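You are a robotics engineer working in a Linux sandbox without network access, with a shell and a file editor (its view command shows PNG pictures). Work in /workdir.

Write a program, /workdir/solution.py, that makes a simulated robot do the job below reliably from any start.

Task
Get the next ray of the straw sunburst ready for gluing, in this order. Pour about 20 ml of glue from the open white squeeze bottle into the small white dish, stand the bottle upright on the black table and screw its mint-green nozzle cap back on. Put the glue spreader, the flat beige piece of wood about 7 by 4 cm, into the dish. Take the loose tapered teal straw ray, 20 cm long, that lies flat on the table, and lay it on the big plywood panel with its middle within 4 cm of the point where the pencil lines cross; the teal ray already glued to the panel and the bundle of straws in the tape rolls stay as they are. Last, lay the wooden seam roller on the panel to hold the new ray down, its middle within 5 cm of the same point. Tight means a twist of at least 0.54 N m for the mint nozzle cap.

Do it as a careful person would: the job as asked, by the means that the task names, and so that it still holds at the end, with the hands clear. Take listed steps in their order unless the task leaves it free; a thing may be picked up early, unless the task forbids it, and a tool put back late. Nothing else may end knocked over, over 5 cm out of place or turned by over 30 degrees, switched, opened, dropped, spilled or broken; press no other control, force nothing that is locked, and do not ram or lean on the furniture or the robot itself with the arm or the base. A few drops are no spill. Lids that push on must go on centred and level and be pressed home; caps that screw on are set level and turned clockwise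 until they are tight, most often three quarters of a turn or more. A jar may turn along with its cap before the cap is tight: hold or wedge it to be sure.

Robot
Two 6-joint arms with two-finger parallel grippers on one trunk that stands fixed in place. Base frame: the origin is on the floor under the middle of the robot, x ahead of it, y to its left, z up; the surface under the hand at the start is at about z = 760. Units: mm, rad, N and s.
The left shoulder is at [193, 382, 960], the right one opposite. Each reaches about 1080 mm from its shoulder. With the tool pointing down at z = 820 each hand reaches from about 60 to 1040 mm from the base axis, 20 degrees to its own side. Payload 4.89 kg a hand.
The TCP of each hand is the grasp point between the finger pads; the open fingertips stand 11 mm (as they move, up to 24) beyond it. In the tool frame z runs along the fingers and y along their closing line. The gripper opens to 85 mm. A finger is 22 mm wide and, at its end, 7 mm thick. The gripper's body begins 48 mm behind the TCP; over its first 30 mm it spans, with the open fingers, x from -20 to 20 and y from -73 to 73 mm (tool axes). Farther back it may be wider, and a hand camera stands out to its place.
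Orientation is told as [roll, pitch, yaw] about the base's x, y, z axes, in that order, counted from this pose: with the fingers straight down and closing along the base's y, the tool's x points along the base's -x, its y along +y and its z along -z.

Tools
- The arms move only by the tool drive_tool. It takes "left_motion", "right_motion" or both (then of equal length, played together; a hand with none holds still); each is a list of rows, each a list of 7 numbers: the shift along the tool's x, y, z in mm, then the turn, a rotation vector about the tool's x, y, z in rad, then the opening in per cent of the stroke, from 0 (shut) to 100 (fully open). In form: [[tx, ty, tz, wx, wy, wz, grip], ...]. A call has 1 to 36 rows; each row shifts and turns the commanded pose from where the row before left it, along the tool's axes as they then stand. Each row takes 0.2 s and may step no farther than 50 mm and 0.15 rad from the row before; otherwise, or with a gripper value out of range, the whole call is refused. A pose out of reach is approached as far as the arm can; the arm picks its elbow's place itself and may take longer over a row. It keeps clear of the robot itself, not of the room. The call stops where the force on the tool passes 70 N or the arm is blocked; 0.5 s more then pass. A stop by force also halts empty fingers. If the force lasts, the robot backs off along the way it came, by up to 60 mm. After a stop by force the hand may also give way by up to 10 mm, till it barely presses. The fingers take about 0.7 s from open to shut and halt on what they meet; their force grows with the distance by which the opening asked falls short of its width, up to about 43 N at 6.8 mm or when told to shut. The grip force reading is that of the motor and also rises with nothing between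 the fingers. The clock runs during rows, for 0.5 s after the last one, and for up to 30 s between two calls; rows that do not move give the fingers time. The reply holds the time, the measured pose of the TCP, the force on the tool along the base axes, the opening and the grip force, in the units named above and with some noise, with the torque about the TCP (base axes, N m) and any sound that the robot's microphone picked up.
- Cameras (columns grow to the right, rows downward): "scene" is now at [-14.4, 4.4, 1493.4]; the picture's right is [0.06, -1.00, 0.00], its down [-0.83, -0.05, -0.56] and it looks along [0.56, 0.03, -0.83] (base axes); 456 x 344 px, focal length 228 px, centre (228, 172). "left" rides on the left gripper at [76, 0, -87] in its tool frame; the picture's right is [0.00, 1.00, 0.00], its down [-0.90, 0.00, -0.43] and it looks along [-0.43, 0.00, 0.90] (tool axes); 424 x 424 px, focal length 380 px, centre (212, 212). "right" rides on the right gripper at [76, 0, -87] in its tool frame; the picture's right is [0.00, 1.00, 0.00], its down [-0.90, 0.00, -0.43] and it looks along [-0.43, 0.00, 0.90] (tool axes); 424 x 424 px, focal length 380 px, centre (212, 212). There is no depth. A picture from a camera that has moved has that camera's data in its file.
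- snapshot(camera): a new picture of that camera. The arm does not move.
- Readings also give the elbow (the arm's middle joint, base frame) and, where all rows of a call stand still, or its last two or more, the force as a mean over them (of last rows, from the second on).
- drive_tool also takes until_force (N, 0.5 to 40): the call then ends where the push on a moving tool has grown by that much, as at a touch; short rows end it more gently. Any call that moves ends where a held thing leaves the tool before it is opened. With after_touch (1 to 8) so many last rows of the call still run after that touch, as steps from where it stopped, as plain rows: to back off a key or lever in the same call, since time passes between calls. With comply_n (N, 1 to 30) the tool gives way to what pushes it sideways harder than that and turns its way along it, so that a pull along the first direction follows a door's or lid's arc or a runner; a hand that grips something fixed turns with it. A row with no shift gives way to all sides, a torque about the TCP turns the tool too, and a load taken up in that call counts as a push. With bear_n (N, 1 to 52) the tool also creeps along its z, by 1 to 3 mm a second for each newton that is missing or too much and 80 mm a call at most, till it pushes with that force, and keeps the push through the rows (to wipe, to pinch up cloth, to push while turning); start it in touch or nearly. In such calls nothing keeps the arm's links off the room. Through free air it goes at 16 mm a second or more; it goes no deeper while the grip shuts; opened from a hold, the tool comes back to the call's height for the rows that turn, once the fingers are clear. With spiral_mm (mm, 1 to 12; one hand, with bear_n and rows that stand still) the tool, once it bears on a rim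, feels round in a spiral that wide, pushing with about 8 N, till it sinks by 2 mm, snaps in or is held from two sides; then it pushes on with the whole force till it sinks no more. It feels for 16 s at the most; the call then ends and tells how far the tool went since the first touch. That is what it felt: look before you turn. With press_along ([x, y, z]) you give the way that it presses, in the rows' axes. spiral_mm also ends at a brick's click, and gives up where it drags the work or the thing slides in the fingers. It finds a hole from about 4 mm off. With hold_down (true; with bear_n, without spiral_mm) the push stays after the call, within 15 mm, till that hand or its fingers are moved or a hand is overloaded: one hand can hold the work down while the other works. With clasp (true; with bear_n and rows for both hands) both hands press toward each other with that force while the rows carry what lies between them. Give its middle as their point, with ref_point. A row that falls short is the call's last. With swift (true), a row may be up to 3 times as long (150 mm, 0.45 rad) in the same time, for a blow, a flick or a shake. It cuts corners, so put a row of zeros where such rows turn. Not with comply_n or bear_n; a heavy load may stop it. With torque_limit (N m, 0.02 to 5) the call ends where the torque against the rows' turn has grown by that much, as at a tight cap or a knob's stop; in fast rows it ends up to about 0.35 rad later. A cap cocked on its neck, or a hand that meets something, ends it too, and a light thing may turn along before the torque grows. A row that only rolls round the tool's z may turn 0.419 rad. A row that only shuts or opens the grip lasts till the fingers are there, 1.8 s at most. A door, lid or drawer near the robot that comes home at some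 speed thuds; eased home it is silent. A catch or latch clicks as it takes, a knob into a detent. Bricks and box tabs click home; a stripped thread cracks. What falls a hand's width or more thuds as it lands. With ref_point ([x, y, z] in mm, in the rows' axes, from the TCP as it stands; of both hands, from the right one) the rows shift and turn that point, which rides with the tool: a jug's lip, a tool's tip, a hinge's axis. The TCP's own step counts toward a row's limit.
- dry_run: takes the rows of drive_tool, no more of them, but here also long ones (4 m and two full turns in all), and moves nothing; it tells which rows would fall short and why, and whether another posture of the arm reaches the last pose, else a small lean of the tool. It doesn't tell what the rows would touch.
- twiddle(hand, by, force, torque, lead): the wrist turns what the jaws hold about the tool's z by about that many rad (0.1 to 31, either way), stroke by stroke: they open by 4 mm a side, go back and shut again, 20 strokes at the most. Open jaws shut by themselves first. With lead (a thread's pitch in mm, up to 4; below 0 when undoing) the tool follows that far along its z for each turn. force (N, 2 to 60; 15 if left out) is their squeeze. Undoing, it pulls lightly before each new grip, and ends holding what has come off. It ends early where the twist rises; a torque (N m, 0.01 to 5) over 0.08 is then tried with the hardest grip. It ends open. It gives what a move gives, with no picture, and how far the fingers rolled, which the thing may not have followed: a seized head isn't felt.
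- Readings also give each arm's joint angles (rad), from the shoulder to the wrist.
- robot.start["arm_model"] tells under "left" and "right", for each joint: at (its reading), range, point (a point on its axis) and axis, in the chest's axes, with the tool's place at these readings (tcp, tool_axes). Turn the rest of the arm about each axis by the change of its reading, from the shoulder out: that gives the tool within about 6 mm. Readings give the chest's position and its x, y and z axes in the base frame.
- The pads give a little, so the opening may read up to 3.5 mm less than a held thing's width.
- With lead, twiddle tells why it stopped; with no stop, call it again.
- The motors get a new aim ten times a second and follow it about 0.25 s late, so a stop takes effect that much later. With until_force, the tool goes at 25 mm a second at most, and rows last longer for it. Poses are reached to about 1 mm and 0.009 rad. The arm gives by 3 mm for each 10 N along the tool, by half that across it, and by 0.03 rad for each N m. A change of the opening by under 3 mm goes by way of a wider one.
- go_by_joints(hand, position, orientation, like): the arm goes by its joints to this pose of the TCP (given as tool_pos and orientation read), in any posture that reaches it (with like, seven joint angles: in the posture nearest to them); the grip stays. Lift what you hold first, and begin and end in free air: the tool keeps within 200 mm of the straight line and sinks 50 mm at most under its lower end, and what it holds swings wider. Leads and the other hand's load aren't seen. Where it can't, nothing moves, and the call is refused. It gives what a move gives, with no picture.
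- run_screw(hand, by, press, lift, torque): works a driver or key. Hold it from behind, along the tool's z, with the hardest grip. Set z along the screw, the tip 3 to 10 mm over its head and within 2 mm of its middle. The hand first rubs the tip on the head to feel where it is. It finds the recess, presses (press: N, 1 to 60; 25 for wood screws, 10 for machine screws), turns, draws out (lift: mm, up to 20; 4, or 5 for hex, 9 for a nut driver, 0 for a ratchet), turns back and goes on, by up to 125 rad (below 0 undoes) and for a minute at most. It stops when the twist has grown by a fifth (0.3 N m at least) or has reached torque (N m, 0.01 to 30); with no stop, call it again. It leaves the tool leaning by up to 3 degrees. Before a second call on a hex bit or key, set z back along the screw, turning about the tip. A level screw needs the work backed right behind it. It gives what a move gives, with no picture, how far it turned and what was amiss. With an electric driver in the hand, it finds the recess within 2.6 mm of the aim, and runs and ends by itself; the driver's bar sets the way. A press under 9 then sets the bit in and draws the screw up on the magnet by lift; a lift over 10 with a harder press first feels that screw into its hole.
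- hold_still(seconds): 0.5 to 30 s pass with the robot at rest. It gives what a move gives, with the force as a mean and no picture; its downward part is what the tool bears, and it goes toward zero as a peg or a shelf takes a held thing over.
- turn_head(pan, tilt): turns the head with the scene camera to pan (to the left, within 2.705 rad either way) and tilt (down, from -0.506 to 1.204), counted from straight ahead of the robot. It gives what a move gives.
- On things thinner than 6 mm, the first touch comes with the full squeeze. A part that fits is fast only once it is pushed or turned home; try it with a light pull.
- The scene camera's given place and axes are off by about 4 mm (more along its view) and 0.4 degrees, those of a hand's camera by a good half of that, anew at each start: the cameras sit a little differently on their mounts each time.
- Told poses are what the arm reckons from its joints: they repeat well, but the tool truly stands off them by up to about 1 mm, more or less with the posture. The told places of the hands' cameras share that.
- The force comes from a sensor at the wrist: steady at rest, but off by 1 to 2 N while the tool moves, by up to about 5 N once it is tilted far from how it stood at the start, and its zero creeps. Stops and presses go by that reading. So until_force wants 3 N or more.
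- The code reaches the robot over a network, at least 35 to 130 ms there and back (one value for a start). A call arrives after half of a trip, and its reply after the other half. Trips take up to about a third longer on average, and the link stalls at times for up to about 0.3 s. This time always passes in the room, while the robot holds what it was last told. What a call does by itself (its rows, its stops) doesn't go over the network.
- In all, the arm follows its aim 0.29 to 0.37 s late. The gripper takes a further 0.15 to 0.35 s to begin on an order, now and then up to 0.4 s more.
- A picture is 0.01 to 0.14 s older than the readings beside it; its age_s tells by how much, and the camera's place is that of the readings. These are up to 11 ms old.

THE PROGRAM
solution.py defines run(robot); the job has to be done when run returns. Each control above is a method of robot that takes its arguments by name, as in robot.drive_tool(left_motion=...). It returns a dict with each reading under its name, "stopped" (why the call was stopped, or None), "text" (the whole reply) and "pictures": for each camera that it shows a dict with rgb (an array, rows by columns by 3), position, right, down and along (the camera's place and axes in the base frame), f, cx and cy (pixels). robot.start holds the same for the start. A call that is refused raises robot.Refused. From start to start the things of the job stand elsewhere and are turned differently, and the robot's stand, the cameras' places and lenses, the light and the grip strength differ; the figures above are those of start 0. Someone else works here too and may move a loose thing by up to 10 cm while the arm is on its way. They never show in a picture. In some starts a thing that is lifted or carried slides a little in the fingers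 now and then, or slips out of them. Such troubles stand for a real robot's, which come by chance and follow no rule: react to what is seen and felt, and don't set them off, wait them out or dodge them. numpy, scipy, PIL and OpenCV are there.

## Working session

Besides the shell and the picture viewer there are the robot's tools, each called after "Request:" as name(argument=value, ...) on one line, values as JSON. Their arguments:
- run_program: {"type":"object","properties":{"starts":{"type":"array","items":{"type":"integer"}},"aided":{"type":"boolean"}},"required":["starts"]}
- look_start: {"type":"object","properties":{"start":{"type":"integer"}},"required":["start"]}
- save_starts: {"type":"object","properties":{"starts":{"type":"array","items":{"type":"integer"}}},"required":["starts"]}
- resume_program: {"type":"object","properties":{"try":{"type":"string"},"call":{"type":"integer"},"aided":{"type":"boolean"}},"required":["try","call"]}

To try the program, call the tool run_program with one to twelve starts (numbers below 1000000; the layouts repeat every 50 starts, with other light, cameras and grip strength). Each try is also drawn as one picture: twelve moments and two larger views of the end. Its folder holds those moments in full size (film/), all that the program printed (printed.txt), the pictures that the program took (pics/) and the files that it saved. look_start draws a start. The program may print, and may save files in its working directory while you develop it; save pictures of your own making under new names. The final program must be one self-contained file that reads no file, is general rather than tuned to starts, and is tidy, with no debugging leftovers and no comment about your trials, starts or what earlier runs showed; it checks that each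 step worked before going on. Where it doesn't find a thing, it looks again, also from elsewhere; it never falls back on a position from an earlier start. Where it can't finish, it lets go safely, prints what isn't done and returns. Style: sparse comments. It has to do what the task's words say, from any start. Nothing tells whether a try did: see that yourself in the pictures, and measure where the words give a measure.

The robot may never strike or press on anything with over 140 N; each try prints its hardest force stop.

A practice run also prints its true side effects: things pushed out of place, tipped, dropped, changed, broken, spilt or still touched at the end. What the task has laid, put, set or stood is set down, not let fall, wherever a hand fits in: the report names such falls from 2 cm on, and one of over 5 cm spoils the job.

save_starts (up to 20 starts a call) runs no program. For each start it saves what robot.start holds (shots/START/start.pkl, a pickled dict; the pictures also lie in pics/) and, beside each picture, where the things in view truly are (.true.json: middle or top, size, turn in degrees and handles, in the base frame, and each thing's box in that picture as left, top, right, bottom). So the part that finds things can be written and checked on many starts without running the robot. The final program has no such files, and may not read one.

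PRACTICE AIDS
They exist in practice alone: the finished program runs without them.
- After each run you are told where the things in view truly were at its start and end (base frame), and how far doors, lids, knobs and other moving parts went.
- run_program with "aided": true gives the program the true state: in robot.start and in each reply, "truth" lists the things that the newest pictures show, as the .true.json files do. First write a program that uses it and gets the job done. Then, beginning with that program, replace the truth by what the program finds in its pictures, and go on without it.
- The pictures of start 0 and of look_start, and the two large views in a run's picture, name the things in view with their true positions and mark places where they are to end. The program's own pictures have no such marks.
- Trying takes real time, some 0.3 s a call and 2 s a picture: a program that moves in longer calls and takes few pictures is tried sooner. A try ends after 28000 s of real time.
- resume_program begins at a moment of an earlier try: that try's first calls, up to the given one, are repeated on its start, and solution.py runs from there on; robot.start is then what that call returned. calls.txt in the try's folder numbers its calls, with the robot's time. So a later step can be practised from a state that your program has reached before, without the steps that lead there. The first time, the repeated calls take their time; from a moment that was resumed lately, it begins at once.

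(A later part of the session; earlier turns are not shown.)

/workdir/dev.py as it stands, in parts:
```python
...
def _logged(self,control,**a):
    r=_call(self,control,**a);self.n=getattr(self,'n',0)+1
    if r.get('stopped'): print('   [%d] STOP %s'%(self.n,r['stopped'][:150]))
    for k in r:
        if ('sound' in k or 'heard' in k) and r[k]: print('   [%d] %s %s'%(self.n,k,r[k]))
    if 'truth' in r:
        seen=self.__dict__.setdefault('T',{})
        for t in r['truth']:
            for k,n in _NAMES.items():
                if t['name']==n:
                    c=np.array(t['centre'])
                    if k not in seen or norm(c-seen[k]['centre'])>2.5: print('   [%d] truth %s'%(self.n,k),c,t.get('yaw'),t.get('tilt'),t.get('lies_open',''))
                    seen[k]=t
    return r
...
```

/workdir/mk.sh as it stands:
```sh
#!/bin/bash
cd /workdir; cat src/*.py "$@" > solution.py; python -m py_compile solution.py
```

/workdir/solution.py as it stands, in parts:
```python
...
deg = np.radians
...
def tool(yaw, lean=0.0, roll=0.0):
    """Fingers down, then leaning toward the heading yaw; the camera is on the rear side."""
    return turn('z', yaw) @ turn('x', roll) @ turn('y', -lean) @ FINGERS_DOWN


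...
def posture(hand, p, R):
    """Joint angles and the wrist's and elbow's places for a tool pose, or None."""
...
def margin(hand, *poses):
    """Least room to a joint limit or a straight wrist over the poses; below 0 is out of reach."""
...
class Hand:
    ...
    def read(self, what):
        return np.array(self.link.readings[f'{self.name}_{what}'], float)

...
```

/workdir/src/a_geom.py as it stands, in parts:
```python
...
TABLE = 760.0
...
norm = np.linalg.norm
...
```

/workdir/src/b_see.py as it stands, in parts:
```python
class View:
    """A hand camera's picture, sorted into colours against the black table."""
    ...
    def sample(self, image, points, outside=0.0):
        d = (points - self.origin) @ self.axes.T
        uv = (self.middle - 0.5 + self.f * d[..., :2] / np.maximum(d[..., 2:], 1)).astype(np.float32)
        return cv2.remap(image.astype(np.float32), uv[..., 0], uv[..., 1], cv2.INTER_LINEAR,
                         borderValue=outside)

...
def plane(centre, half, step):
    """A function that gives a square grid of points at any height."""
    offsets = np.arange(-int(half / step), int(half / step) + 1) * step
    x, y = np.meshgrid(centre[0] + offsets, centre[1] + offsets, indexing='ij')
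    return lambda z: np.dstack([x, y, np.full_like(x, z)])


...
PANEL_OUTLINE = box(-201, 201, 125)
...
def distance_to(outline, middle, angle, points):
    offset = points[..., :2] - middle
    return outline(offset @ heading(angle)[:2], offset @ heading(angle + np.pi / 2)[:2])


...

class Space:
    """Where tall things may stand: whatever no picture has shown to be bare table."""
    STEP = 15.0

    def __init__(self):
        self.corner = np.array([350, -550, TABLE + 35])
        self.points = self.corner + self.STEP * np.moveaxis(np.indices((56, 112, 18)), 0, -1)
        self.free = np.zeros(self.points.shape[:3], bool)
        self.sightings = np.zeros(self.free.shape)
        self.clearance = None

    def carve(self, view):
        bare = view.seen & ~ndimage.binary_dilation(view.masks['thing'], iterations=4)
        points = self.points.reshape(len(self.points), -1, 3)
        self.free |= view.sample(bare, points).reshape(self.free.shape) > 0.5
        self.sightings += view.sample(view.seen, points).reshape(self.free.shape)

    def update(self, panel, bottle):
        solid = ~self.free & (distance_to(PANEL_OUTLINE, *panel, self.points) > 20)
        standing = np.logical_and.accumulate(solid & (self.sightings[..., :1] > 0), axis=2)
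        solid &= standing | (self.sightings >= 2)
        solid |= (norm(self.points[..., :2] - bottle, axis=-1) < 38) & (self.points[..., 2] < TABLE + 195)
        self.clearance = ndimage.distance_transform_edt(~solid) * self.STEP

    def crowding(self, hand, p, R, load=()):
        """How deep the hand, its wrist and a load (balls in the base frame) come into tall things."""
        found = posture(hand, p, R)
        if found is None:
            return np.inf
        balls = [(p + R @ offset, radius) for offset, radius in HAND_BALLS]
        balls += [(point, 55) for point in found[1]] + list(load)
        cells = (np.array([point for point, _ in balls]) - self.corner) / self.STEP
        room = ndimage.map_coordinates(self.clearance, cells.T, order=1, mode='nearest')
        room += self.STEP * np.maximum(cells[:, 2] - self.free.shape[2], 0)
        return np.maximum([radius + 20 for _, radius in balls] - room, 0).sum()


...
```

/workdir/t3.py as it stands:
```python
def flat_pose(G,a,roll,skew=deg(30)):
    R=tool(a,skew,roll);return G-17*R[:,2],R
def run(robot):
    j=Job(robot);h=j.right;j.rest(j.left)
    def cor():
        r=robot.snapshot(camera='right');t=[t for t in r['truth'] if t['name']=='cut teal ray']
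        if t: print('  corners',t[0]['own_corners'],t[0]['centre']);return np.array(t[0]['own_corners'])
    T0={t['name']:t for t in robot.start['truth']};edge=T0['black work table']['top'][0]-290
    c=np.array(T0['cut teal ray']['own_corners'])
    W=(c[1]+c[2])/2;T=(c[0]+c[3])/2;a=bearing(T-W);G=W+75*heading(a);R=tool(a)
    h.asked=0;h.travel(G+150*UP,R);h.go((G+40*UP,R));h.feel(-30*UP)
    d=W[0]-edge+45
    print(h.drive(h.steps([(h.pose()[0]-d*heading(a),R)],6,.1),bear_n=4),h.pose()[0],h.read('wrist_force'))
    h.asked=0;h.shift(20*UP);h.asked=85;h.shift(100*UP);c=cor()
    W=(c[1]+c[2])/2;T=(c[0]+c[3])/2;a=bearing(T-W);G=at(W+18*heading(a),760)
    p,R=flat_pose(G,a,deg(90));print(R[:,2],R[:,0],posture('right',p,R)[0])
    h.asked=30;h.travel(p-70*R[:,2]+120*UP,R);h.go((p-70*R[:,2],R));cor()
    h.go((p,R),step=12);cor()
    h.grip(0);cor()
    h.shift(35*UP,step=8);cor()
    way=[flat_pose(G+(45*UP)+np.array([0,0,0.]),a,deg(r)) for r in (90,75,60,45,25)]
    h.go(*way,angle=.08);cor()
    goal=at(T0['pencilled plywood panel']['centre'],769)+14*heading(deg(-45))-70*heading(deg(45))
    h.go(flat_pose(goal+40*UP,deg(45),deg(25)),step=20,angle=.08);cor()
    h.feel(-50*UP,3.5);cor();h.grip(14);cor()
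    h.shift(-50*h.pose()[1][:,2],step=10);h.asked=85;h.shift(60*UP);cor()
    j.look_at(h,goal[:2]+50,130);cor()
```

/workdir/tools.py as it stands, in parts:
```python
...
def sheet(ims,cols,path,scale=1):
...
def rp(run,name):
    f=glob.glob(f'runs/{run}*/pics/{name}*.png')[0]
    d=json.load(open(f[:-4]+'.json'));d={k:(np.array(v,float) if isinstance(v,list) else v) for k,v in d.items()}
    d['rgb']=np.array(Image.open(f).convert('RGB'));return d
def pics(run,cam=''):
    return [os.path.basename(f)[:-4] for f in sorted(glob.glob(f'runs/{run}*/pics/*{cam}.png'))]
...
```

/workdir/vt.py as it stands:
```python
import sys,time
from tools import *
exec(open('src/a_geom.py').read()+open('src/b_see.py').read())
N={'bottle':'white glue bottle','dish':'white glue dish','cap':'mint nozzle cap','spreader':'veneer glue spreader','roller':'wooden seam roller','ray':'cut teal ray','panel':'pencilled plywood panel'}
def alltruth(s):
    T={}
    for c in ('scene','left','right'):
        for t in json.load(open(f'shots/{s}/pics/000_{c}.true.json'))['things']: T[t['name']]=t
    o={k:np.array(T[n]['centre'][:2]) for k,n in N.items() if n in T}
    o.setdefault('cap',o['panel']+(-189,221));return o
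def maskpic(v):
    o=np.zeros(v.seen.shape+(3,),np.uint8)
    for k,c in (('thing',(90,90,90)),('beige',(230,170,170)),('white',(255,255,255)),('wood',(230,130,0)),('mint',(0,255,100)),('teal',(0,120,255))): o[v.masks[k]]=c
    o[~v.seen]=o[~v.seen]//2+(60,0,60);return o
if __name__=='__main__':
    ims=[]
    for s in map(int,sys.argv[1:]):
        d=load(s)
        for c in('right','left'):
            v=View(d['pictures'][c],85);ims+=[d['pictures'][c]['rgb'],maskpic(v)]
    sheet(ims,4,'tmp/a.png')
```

```bash
cd /workdir; python - <<'E'
exec(open('/workdir/solution.py').read())
for hand in('left','right'):
 for side in(1,-1):
  for sk in (0,15,30,50):
    o=[]
    for G in [(393,-76,760),(393,-176,760),(493,-76,760),(493,-176,760)]:
      G=np.array(G,float);R=tool(0,deg(sk),side*deg(90));p=G-17*R[:,2];f=posture(hand,p,R)
      o.append(round(float(margin(hand,(p,R))),2))
    print(hand,side,sk,o,None if f is None else (f[0],np.round(f[1][:2]).tolist()))
E
```

```text
left 1 0 [-1.0, -1.0, -1.0, -1.0] None
left 1 15 [0.51, -1.0, -1.0, -1.0] None
left 1 30 [0.42, -1.0, 0.3, -1.0] None
left 1 50 [0.12, 0.17, -0.01, 0.06] (array([1.1 , 1.46, 0.49, 0.38, 2.91, 1.57]), [[295.0, -342.0, 860.0], [414.0, -282.0, 860.0]])
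left -1 0 [-0.02, 0.15, 0.13, 0.31] (array([0.41, 1.39, 1.45, 4.42, 0.41, 1.57]), [[493.0, 83.0, 660.0], [547.0, 206.0, 660.0]])
left -1 15 [-0.15, 0.05, 0.07, 0.23] (array([0.49, 1.37, 1.6 , 4.54, 0.75, 1.57]), [[426.0, 74.0, 660.0], [489.0, 193.0, 660.0]])
left -1 30 [-0.14, 0.02, -0.03, 0.17] (array([0.6 , 1.36, 1.67, 4.6 , 1.13, 1.57]), [[364.0, 48.0, 660.0], [439.0, 159.0, 660.0]])
left -1 50 [-0.17, 0.09, -0.03, 0.19] (array([0.79, 1.36, 1.64, 4.57, 1.67, 1.57]), [[295.0, -10.0, 660.0], [390.0, 84.0, 660.0]])
right 1 0 [0.05, 0.36, 0.01, 0.25] (array([-0.35,  0.85,  2.05,  1.33,  0.35, -1.57]), [[493.0, -435.0, 860.0], [447.0, -561.0, 860.0]])
right 1 15 [0.01, 0.19, -0.11, 0.03] (array([-0.39,  0.82,  2.25,  1.49,  0.13, -1.57]), [[426.0, -426.0, 860.0], [375.0, -550.0, 860.0]])
right 1 30 [0.21, -0.01, -0.1, -0.03] (array([-0.39,  1.42,  2.11, -1.19,  0.13,  1.57]), [[363.0, -400.0, 660.0], [312.0, -524.0, 660.0]])
right 1 50 [0.26, 0.15, -0.0, 0.17] (array([-0.25,  1.51,  2.22, -0.99,  0.62,  1.57]), [[295.0, -342.0, 660.0], [261.0, -472.0, 660.0]])
right -1 0 [0.7, 0.59, 0.59, 0.48] (array([0.66, 1.12, 1.27, 0.82, 2.48, 1.57]), [[493.0, 83.0, 860.0], [575.0, -23.0, 860.0]])
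right -1 15 [0.51, 0.4, 0.39, 0.28] (array([0.71, 1.04, 1.46, 0.93, 2.69, 1.57]), [[426.0, 74.0, 860.0], [514.0, -27.0, 860.0]])
right -1 30 [0.3, 0.2, 0.17, 0.06] (array([0.75, 0.97, 1.66, 1.06, 2.91, 1.57]), [[364.0, 48.0, 860.0], [455.0, -49.0, 860.0]])
right -1 50 [0.01, -0.11, -0.15, -0.07] (array([ 0.76,  1.36,  1.69,  4.62,  3.03, -1.57]), [[295.0, -10.0, 660.0], [387.0, -106.0, 660.0]])
```

```bash
cd /workdir; python - <<'E'
s=open('t3.py').read()
s=s.replace("skew=deg(30)","skew=deg(20)").replace("R=tool(a,skew,roll)","R=tool(a,skew,-roll)").replace("edge+45","edge+48").replace("W+18*","W+16*").replace("print(R[:,2],R[:,0],posture('right',p,R)[0])","print(posture('right',p,R)[0])")
open('t3.py','w').write(s)
s=open('dev.py').read()
s=s.replace("if k not in seen or norm(c-seen[k]['centre'])>2.5","if k in seen and norm(c-seen[k]['centre'])>2.5").replace("if r.get('stopped'):","if r.get('stopped') and 'as much as was asked' not in r['stopped']:")
open('dev.py','w').write(s)
E
./mk.sh dev.py t3.py
```

```text
(no output)
```

Request:
run_program(starts=[0], aided=true)

```text
start 0: the program ran to its end; ended at 44 s after 31 calls; force stops 0; side effects: none; picture: runs/013_start0/film.png
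truly, at the start (base frame, mm): white glue bottle middle [491.0, 637.0, 833.0], turned 23.0 degrees; white glue dish middle [720.0, 650.0, 774.0], turned 90.0 degrees; black work table top [760.0, 250.0, 760.0], turned 90.0 degrees; veneer glue spreader middle [835.0, 563.0, 762.0], turned 73.0 degrees; cut teal ray middle [600.0, -80.0, 760.0], its own corners [[700.0, -84.0, 760.0], [500.0, -71.0, 760.0], [500.0, -80.0, 760.0], [700.0, -85.0, 760.0]], 100% lying open; pencilled plywood panel middle [699.0, 249.0, 765.0], turned 135.0 degrees; wooden seam roller middle [780.0, 59.0, 773.0], turned 135.0 degrees; veneer slip middle [584.0, 34.0, 760.0], turned 92.0 degrees; press platen middle [585.0, 985.0, 858.0], slid to 0.0 (shut 0.0, open 58.0); seam roller wheel middle [738.0, 8.0, 775.0], turned to -1.4 degrees (shut 0.0, open 360.0); small hammer middle [604.0, -205.0, 771.0], turned 28.0 degrees
truly, at the end (base frame, mm): white glue bottle middle [491.0, 637.0, 833.0], turned 23.0 degrees; white glue dish middle [720.0, 650.0, 774.0], turned 90.0 degrees; black work table top [760.0, 250.0, 760.0], turned 90.0 degrees; veneer glue spreader middle [835.0, 563.0, 762.0], turned 73.0 degrees; cut teal ray middle [711.0, 259.0, 769.0], its own corners [[768.0, 341.0, 769.0], [649.0, 182.0, 769.0], [655.0, 177.0, 769.0], [769.0, 340.0, 769.0]], 100% lying open; pencilled plywood panel middle [699.0, 249.0, 765.0], turned 135.0 degrees; wooden seam roller middle [780.0, 59.0, 773.0], turned 135.0 degrees; white straightedge middle [672.0, 380.0, 773.0], turned 90.0 degrees; seam roller wheel middle [738.0, 8.0, 775.0], turned to -1.4 degrees (shut 0.0, open 360.0); masking tape roll middle [656.0, 490.0, 814.0], turned -70.0 degrees; masking tape roll middle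 [656.0, 489.0, 778.0], turned 160.0 degrees; masking tape roll middle [850.0, -60.0, 886.0], turned 70.0 degrees; masking tape roll middle [851.0, -58.0, 850.0], turned -30.0 degrees; masking tape roll middle [849.0, -62.0, 814.0], turned -130.0 degrees; mint nozzle cap middle [510.0, 470.0, 786.0], turned 90.0 degrees; masking tape roll middle [850.0, -60.0, 778.0], turned 130.0 degrees
truly, parts that move: press platen slides from 0 (shut) to 58 (open) mm: 0 at the start, 0 to 0 on the way, 0 at the end; seam roller wheel turns from 0 (shut) to 360 (open) degrees: -1.4 at the start, -1.4 to -1.4 on the way, -1.4 at the end
  [4 t8] right.feel [] -> True [574.6 -78.8 784.8] 0.0
   [5] truth ray [523. -76. 760.] None None 1.0
None [497.4 -74.4 784.8] [1.9 1.  4.6]
  corners [[622.0, -80.0, 760.0], [423.0, -67.0, 760.0], [422.0, -76.0, 760.0], [622.0, -81.0, 760.0]] [523.0, -76.0, 760.0]
[0.9  1.12 1.26 0.81 2.55 1.57]
  corners [[622.0, -80.0, 760.0], [423.0, -67.0, 760.0], [422.0, -76.0, 760.0], [622.0, -81.0, 760.0]] [523.0, -76.0, 760.0]
  corners [[622.0, -80.0, 760.0], [423.0, -67.0, 760.0], [422.0, -76.0, 760.0], [622.0, -81.0, 760.0]] [523.0, -76.0, 760.0]
  [11 t23] right.grip [0] -> 1.1 [429.2 -52.1 761. ] 1.1
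  corners [[622.0, -79.0, 760.0], [423.0, -67.0, 761.0], [422.0, -76.0, 761.0], [622.0, -80.0, 760.0]] [523.0, -76.0, 761.0]
   [12] truth ray [524. -84. 785.] None None 1.0
  corners [[621.0, -89.0, 763.0], [426.0, -70.0, 796.0], [425.0, -79.0, 796.0], [621.0, -91.0, 763.0]] [524.0, -83.0, 785.0]
   [13] truth ray [524. -68. 792.] None None 1.0
  corners [[621.0, -44.0, 787.0], [426.0, -71.0, 806.0], [426.0, -74.0, 799.0], [621.0, -45.0, 786.0]] [524.0, -66.0, 796.0]
   [14] truth ray [719. 252. 811.] None None 1.0
  corners [[775.0, 335.0, 812.0], [649.0, 182.0, 810.0], [651.0, 179.0, 803.0], [776.0, 335.0, 811.0]] [715.0, 256.0, 809.0]
   [15] truth ray [717. 254. 782.] None None 1.0
  [15 t36] right.feel [3.5] -> True [649.1 191.1 795.2] 1.1
  corners [[782.0, 330.0, 787.0], [649.0, 182.0, 781.0], [651.0, 179.0, 774.0], [782.0, 330.0, 786.0]] [717.0, 254.0, 782.0]
   [16] truth ray [711. 259. 769.] None None 1.0
  [16 t38] right.grip [14] -> 14.1 [649.3 191.2 796.5] 14.1
  corners [[768.0, 341.0, 769.0], [649.0, 182.0, 769.0], [655.0, 177.0, 769.0], [769.0, 340.0, 769.0]] [711.0, 259.0, 769.0]
  corners [[768.0, 341.0, 769.0], [649.0, 182.0, 769.0], [655.0, 177.0, 769.0], [769.0, 340.0, 769.0]] [711.0, 259.0, 769.0]
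  corners [[768.0, 341.0, 769.0], [649.0, 182.0, 769.0], [655.0, 177.0, 769.0], [769.0, 340.0, 769.0]] [711.0, 259.0, 769.0]
```

```bash
cd /workdir
python -c "
from vt import *
ns=pics('013','right')[1:];print(ns)
sheet([rp('013',n)['rgb'] for n in ns],4,'tmp/a.png',.9)"
```

```text
['010_right', '014_right', '016_right', '019_right', '021_right', '024_right', '026_right', '029_right', '031_right', '035_right', '037_right', '038_right']
```

View /workdir/tmp/a.png

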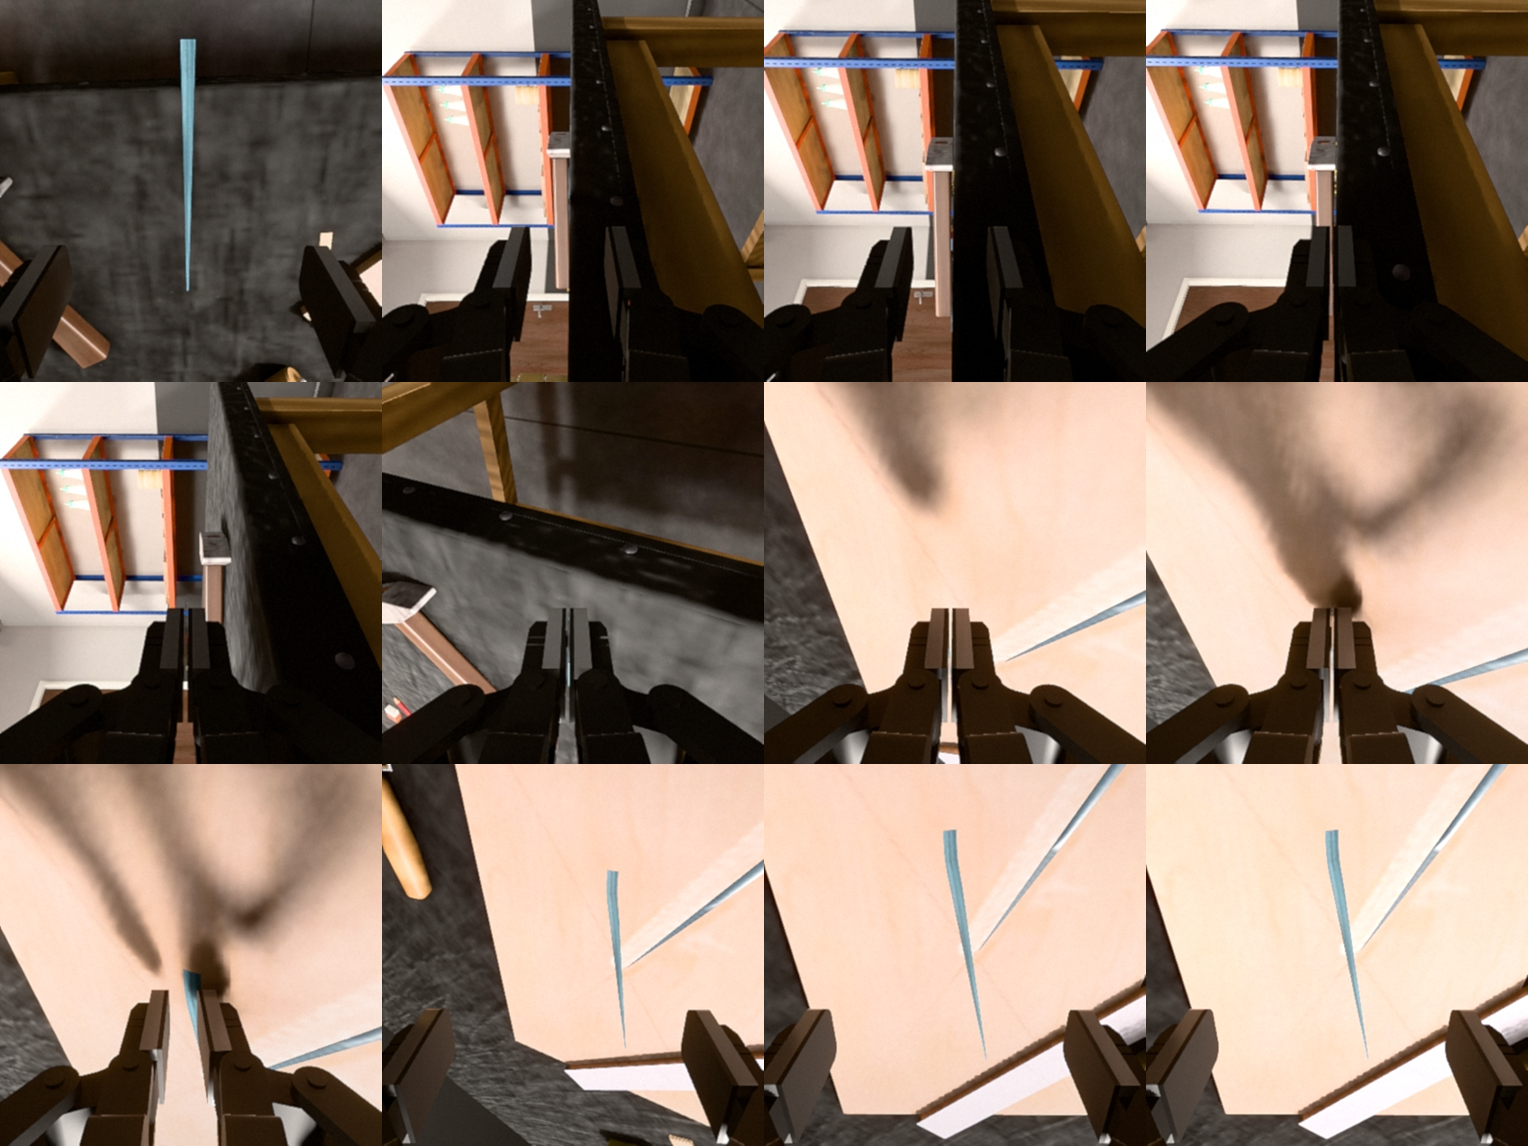

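```bash
cd /workdir; cat > sp.py <<'E'
from vt import *
def hm(S,panel,bottle):
    S.update(panel,bottle);solid=S.clearance==0
    h=(solid*np.arange(1,19)).max(2)[::-1,::-1];n=solid.sum(2)[::-1,::-1]
    im=cv2.applyColorMap((h*14).astype(np.uint8),cv2.COLORMAP_TURBO)[...,::-1].copy();im[h==0]=0
    return im.repeat(7,0).repeat(7,1)
if __name__=='__main__':
    S=Space();ims=[];ms=[]
    for n in ['002_right','004_right','007_left','009_left','013_left','015_left','030_left','053_left','056_left','058_left']:
        v=View(rp('011',n),85);S.carve(v);ms.append(maskpic(v))
        if n[:3] in('009','058'): ims.append(hm(S,(np.array([700,250.]),deg(45)),np.array([491,637.])))
    sheet(ms[:4],4,'tmp/b.png',.92);b=np.array(Image.open('tmp/b.png'))
    a=np.hstack(ims);Image.fromarray(np.vstack([a[:,:b.shape[1]],b[:,:a.shape[1]]])).save('tmp/a.png')
E
python sp.py
```

```text
(no output)
```

View /workdir/tmp/a.png

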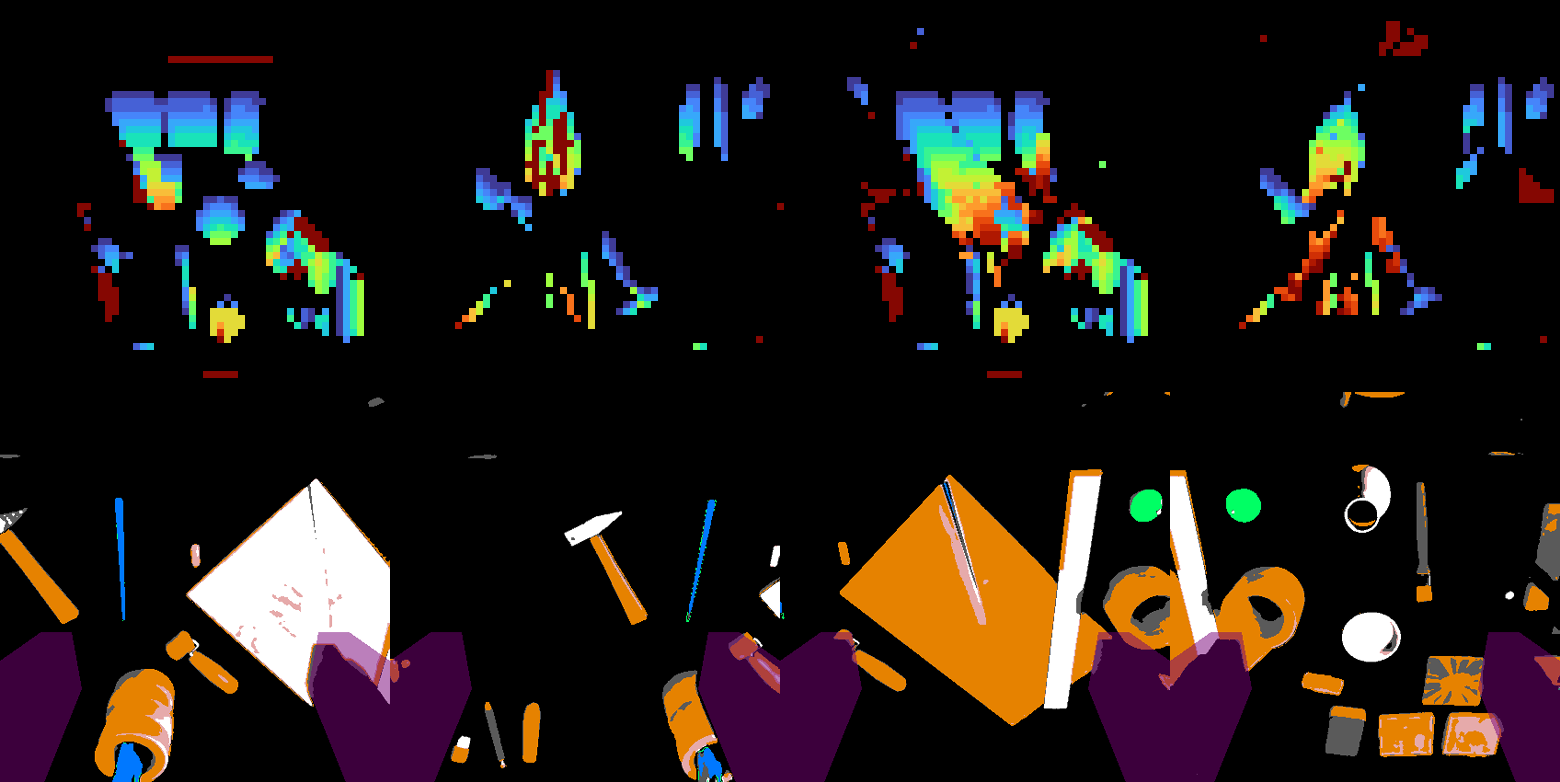

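```bash
cd /workdir; python - <<'E'
s=open('src/b_see.py').read()
a=s.index("class Space:");b=s.index("    def crowding")
s=s[:a]+'''class Space:
    """Where tall things may stand: bulky columns that no picture has shown to be bare table."""
    STEP = 15.0

    def __init__(self):
        self.corner = np.array([350, -550, TABLE + 35])
        self.points = self.corner + self.STEP * np.moveaxis(np.indices((56, 112, 16)), 0, -1)
        self.free = np.zeros(self.points.shape[:3], bool)
        self.sighted = np.zeros_like(self.free)
        self.clearance = None

    def carve(self, view):
        things = ndimage.binary_fill_holes(ndimage.binary_dilation(view.masks['thing'], iterations=3))
        points = self.points.reshape(len(self.points), -1, 3)
        self.free |= view.sample(view.seen & ~things, points).reshape(self.free.shape) > 0.5
        self.sighted |= view.sample(view.seen, points).reshape(self.free.shape) > 0.5

    def update(self, panel, dish, bottle):
        solid = ~self.free & self.sighted[..., :1] & (distance_to(PANEL_OUTLINE, *panel, self.points) > 15)
        solid &= norm(self.points[..., :2] - dish, axis=-1) > 60
        solid = np.logical_and.accumulate(solid, axis=2)
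        solid = ndimage.binary_opening(solid, (norm(plane((0, 0), 2, 1)(0), axis=2) < 2.3)[..., None])
        solid |= (norm(self.points[..., :2] - bottle, axis=-1) < 38) & (self.points[..., 2] < TABLE + 195)
        self.clearance = ndimage.distance_transform_edt(~solid) * self.STEP

'''+s[b:]
s=s.replace("[radius + 20 for","[radius + 15 for")
open('src/b_see.py','w').write(s)
E
sed -i 's/S.update(panel,bottle)/S.update(panel,np.array([720,650.]),bottle)/; s/arange(1,19)/arange(1,17)/' sp.py; python sp.py
```

```text
(no output)
```

View /workdir/tmp/a.png

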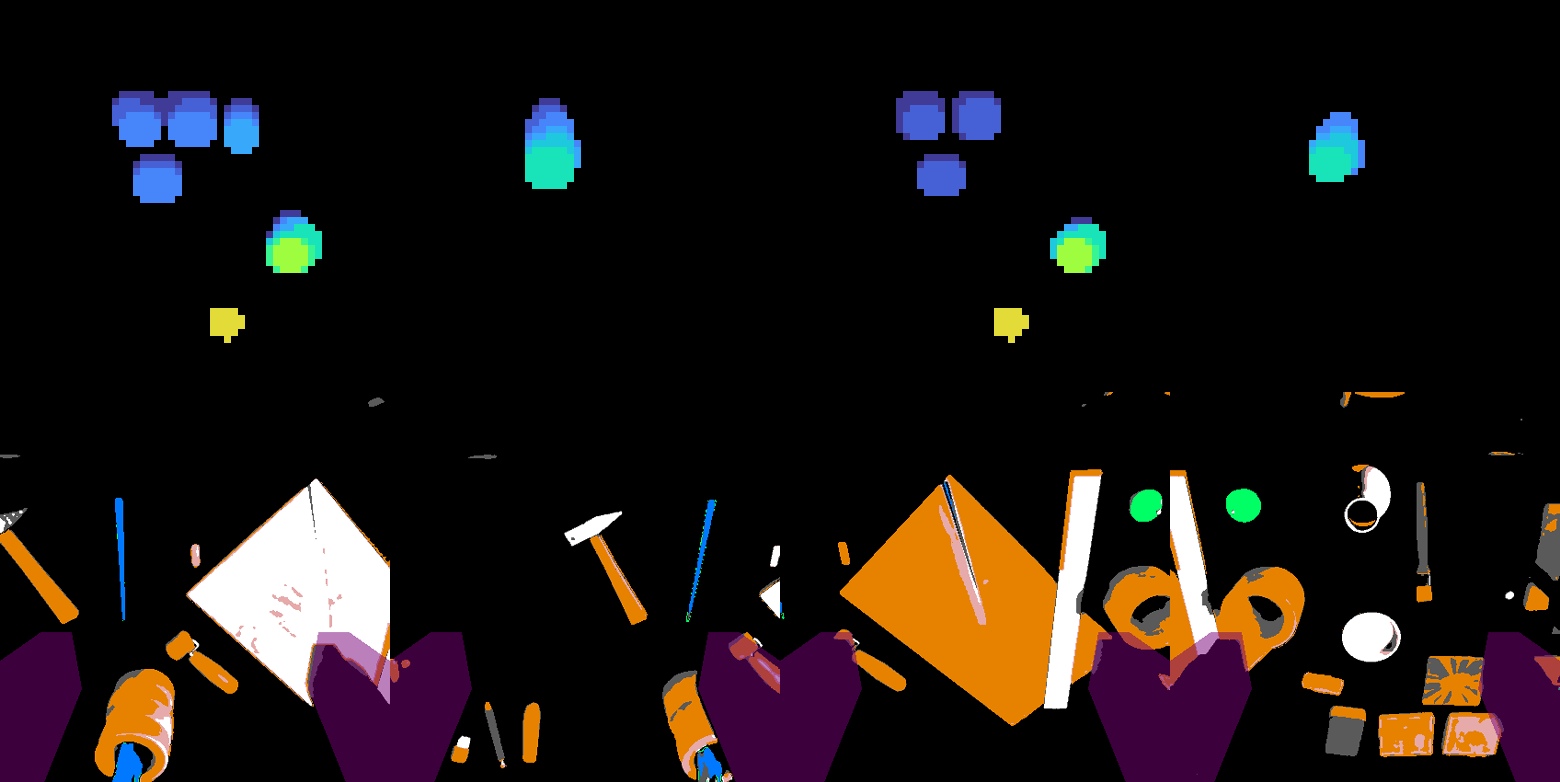

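```bash
cd /workdir; cat mk.sh; wc -l src/*.py; cat src/a_geom.py
```

```text
#!/bin/bash
cd /workdir; cat src/*.py "$@" > solution.py; python -m py_compile solution.py
  123 src/a_geom.py
  222 src/b_see.py
   95 src/c_hand.py
  285 src/d_job.py
  725 total
"""Pour glue, cap the bottle, put the spreader in the dish, lay the straw ray and the roller."""
import itertools

import cv2
import numpy as np
from scipy import ndimage
from scipy.optimize import least_squares
from scipy.spatial.transform import Rotation

# Sizes in mm. Profiles are (height, radius).
TABLE = 760.0
PANEL_TOP = TABLE + 9
BOTTLE = np.array([(0, 28), (10, 31.5), (20, 34), (35, 35.5), (45, 35), (55, 33), (70, 29.5),
                   (90, 25.3), (110, 21.7), (128, 18.5), (132, 17.3), (146, 17.3)])
BOTTLE_HEIGHT, NECK_RADIUS = BOTTLE[-1]
DISH_HEIGHT, DISH_RADIUS = 26.5, 46.1
CAP_SKIRT, CAP_RADIUS = 17.0, 21.0
RAY_LENGTH = 200.0

UP = np.array([0.0, 0.0, 1.0])
FINGERS_DOWN = np.diag([-1.0, 1.0, -1.0])
CAMERA_AT = np.array([76.0, 0.0, -87.0])
STROKE = 85.0
JOINT_LOW = np.array([-2.967, -1.658, 0.035, -1.152, -2.967, -3.054])
JOINT_HIGH = np.array([2.967, 1.955, 2.862, 4.765, 2.967, 3.054])
deg = np.radians
norm = np.linalg.norm


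class Trouble(Exception):
    """A step did not work."""


def at(xy, z):
    return np.array([xy[0], xy[1], z], float)


def heading(angle):
    return np.array([np.cos(angle), np.sin(angle), 0.0])


def bearing(v):
    return np.arctan2(v[1], v[0])


def wrap(angle):
    return (angle + np.pi) % (2 * np.pi) - np.pi


def turn(axis, angle):
    c, s = np.cos(angle), np.sin(angle)
    return np.array({'x': [[1, 0, 0], [0, c, -s], [0, s, c]],
                     'y': [[c, 0, s], [0, 1, 0], [-s, 0, c]],
                     'z': [[c, -s, 0], [s, c, 0], [0, 0, 1]]}[axis])


def tool(yaw, lean=0.0, roll=0.0):
    """Fingers down, then leaning toward the heading yaw; the camera is on the rear side."""
    return turn('z', yaw) @ turn('x', roll) @ turn('y', -lean) @ FINGERS_DOWN


def fingertip(opening):
    """How far the fingertips stand beyond the TCP."""
    return 57.15 * np.sqrt(1 - (opening / 114.3 - 0.103) ** 2) - 32.85


def tip_depth(R, opening):
    """How far the lowest corner of the fingers lies under the TCP."""
    return 11 * abs(R[2, 0]) + (opening / 2 + 7) * abs(R[2, 1]) - fingertip(opening) * R[2, 2]


def shoulder(hand):
    return np.array([60.0, 420.0 if hand == 'left' else -420.0, 960.0])


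def posture(hand, p, R):
    """Joint angles and the wrist's and elbow's places for a tool pose, or None."""
    s = -1 if hand == 'left' else 1
    base, z = shoulder(hand), R[:, 2]
    wrist = p - 242 * z
    reach = norm((wrist - base)[:2])
    if reach < 140:
        return None
    pan = bearing(wrist - base) - np.arcsin(s * 134 / reach)
    ahead, across = heading(pan), heading(pan + np.pi / 2)
    link = np.cross(z, across)
    sine = norm(link)
    link /= sine
    knuckle = wrist - 100 * link - s * 134 * across
    u, v = (knuckle - base) @ ahead, (knuckle - base)[2]
    cosine = (u * u + v * v - 425 ** 2 - 392 ** 2) / (2 * 425 * 392)
    if abs(cosine) > 1:
        return None
    bend = np.arccos(cosine)
    lift = np.arctan2(u, v) - np.arctan2(392 * np.sin(bend), 425 + 392 * cosine)
    pitch = (lift + bend - np.arctan2(-link[2], link @ ahead) + 1.335) % (2 * np.pi) - 1.335
    q = np.array([s * pan, lift, bend, pitch, np.arctan2(sine, s * z @ across),
                  np.arctan2(s * np.cross(-link, R[:, 0]) @ z, -link @ R[:, 0])])
    elbow = base + 425 * (np.sin(lift) * ahead + np.cos(lift) * UP)
    return q, [wrist - 100 * link, knuckle, (2 * knuckle + elbow) / 3]


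def pose_at(hand, q):
    s = -1 if hand == 'left' else 1
    ahead, across = heading(s * q[0]), heading(s * q[0] + np.pi / 2)
    pitch = q[1] + q[2] - q[3]
    link = np.cos(pitch) * ahead - np.sin(pitch) * UP
    z = np.cos(q[4]) * s * across + np.sin(q[4]) * np.cross(across, link)
    x = -link * np.cos(q[5]) + s * np.sin(q[5]) * np.cross(z, -link)
    arm = sum(length * (np.sin(a) * ahead + np.cos(a) * UP) for length, a in ((425, q[1]), (392, q[1] + q[2])))
    return shoulder(hand) + arm + s * 134 * across + 100 * link + 242 * z, np.c_[x, np.cross(z, x), z]


def margin(hand, *poses):
    """Least room to a joint limit or a straight wrist over the poses; below 0 is out of reach."""
    room = np.inf
    for p, R in poses:
        found = posture(hand, p, R)
        if found is None:
            return -1.0
        q = found[0]
        room = min(room, (q - JOINT_LOW).min(), (JOINT_HIGH - q).min(), q[4] - 0.1)
    return room
```

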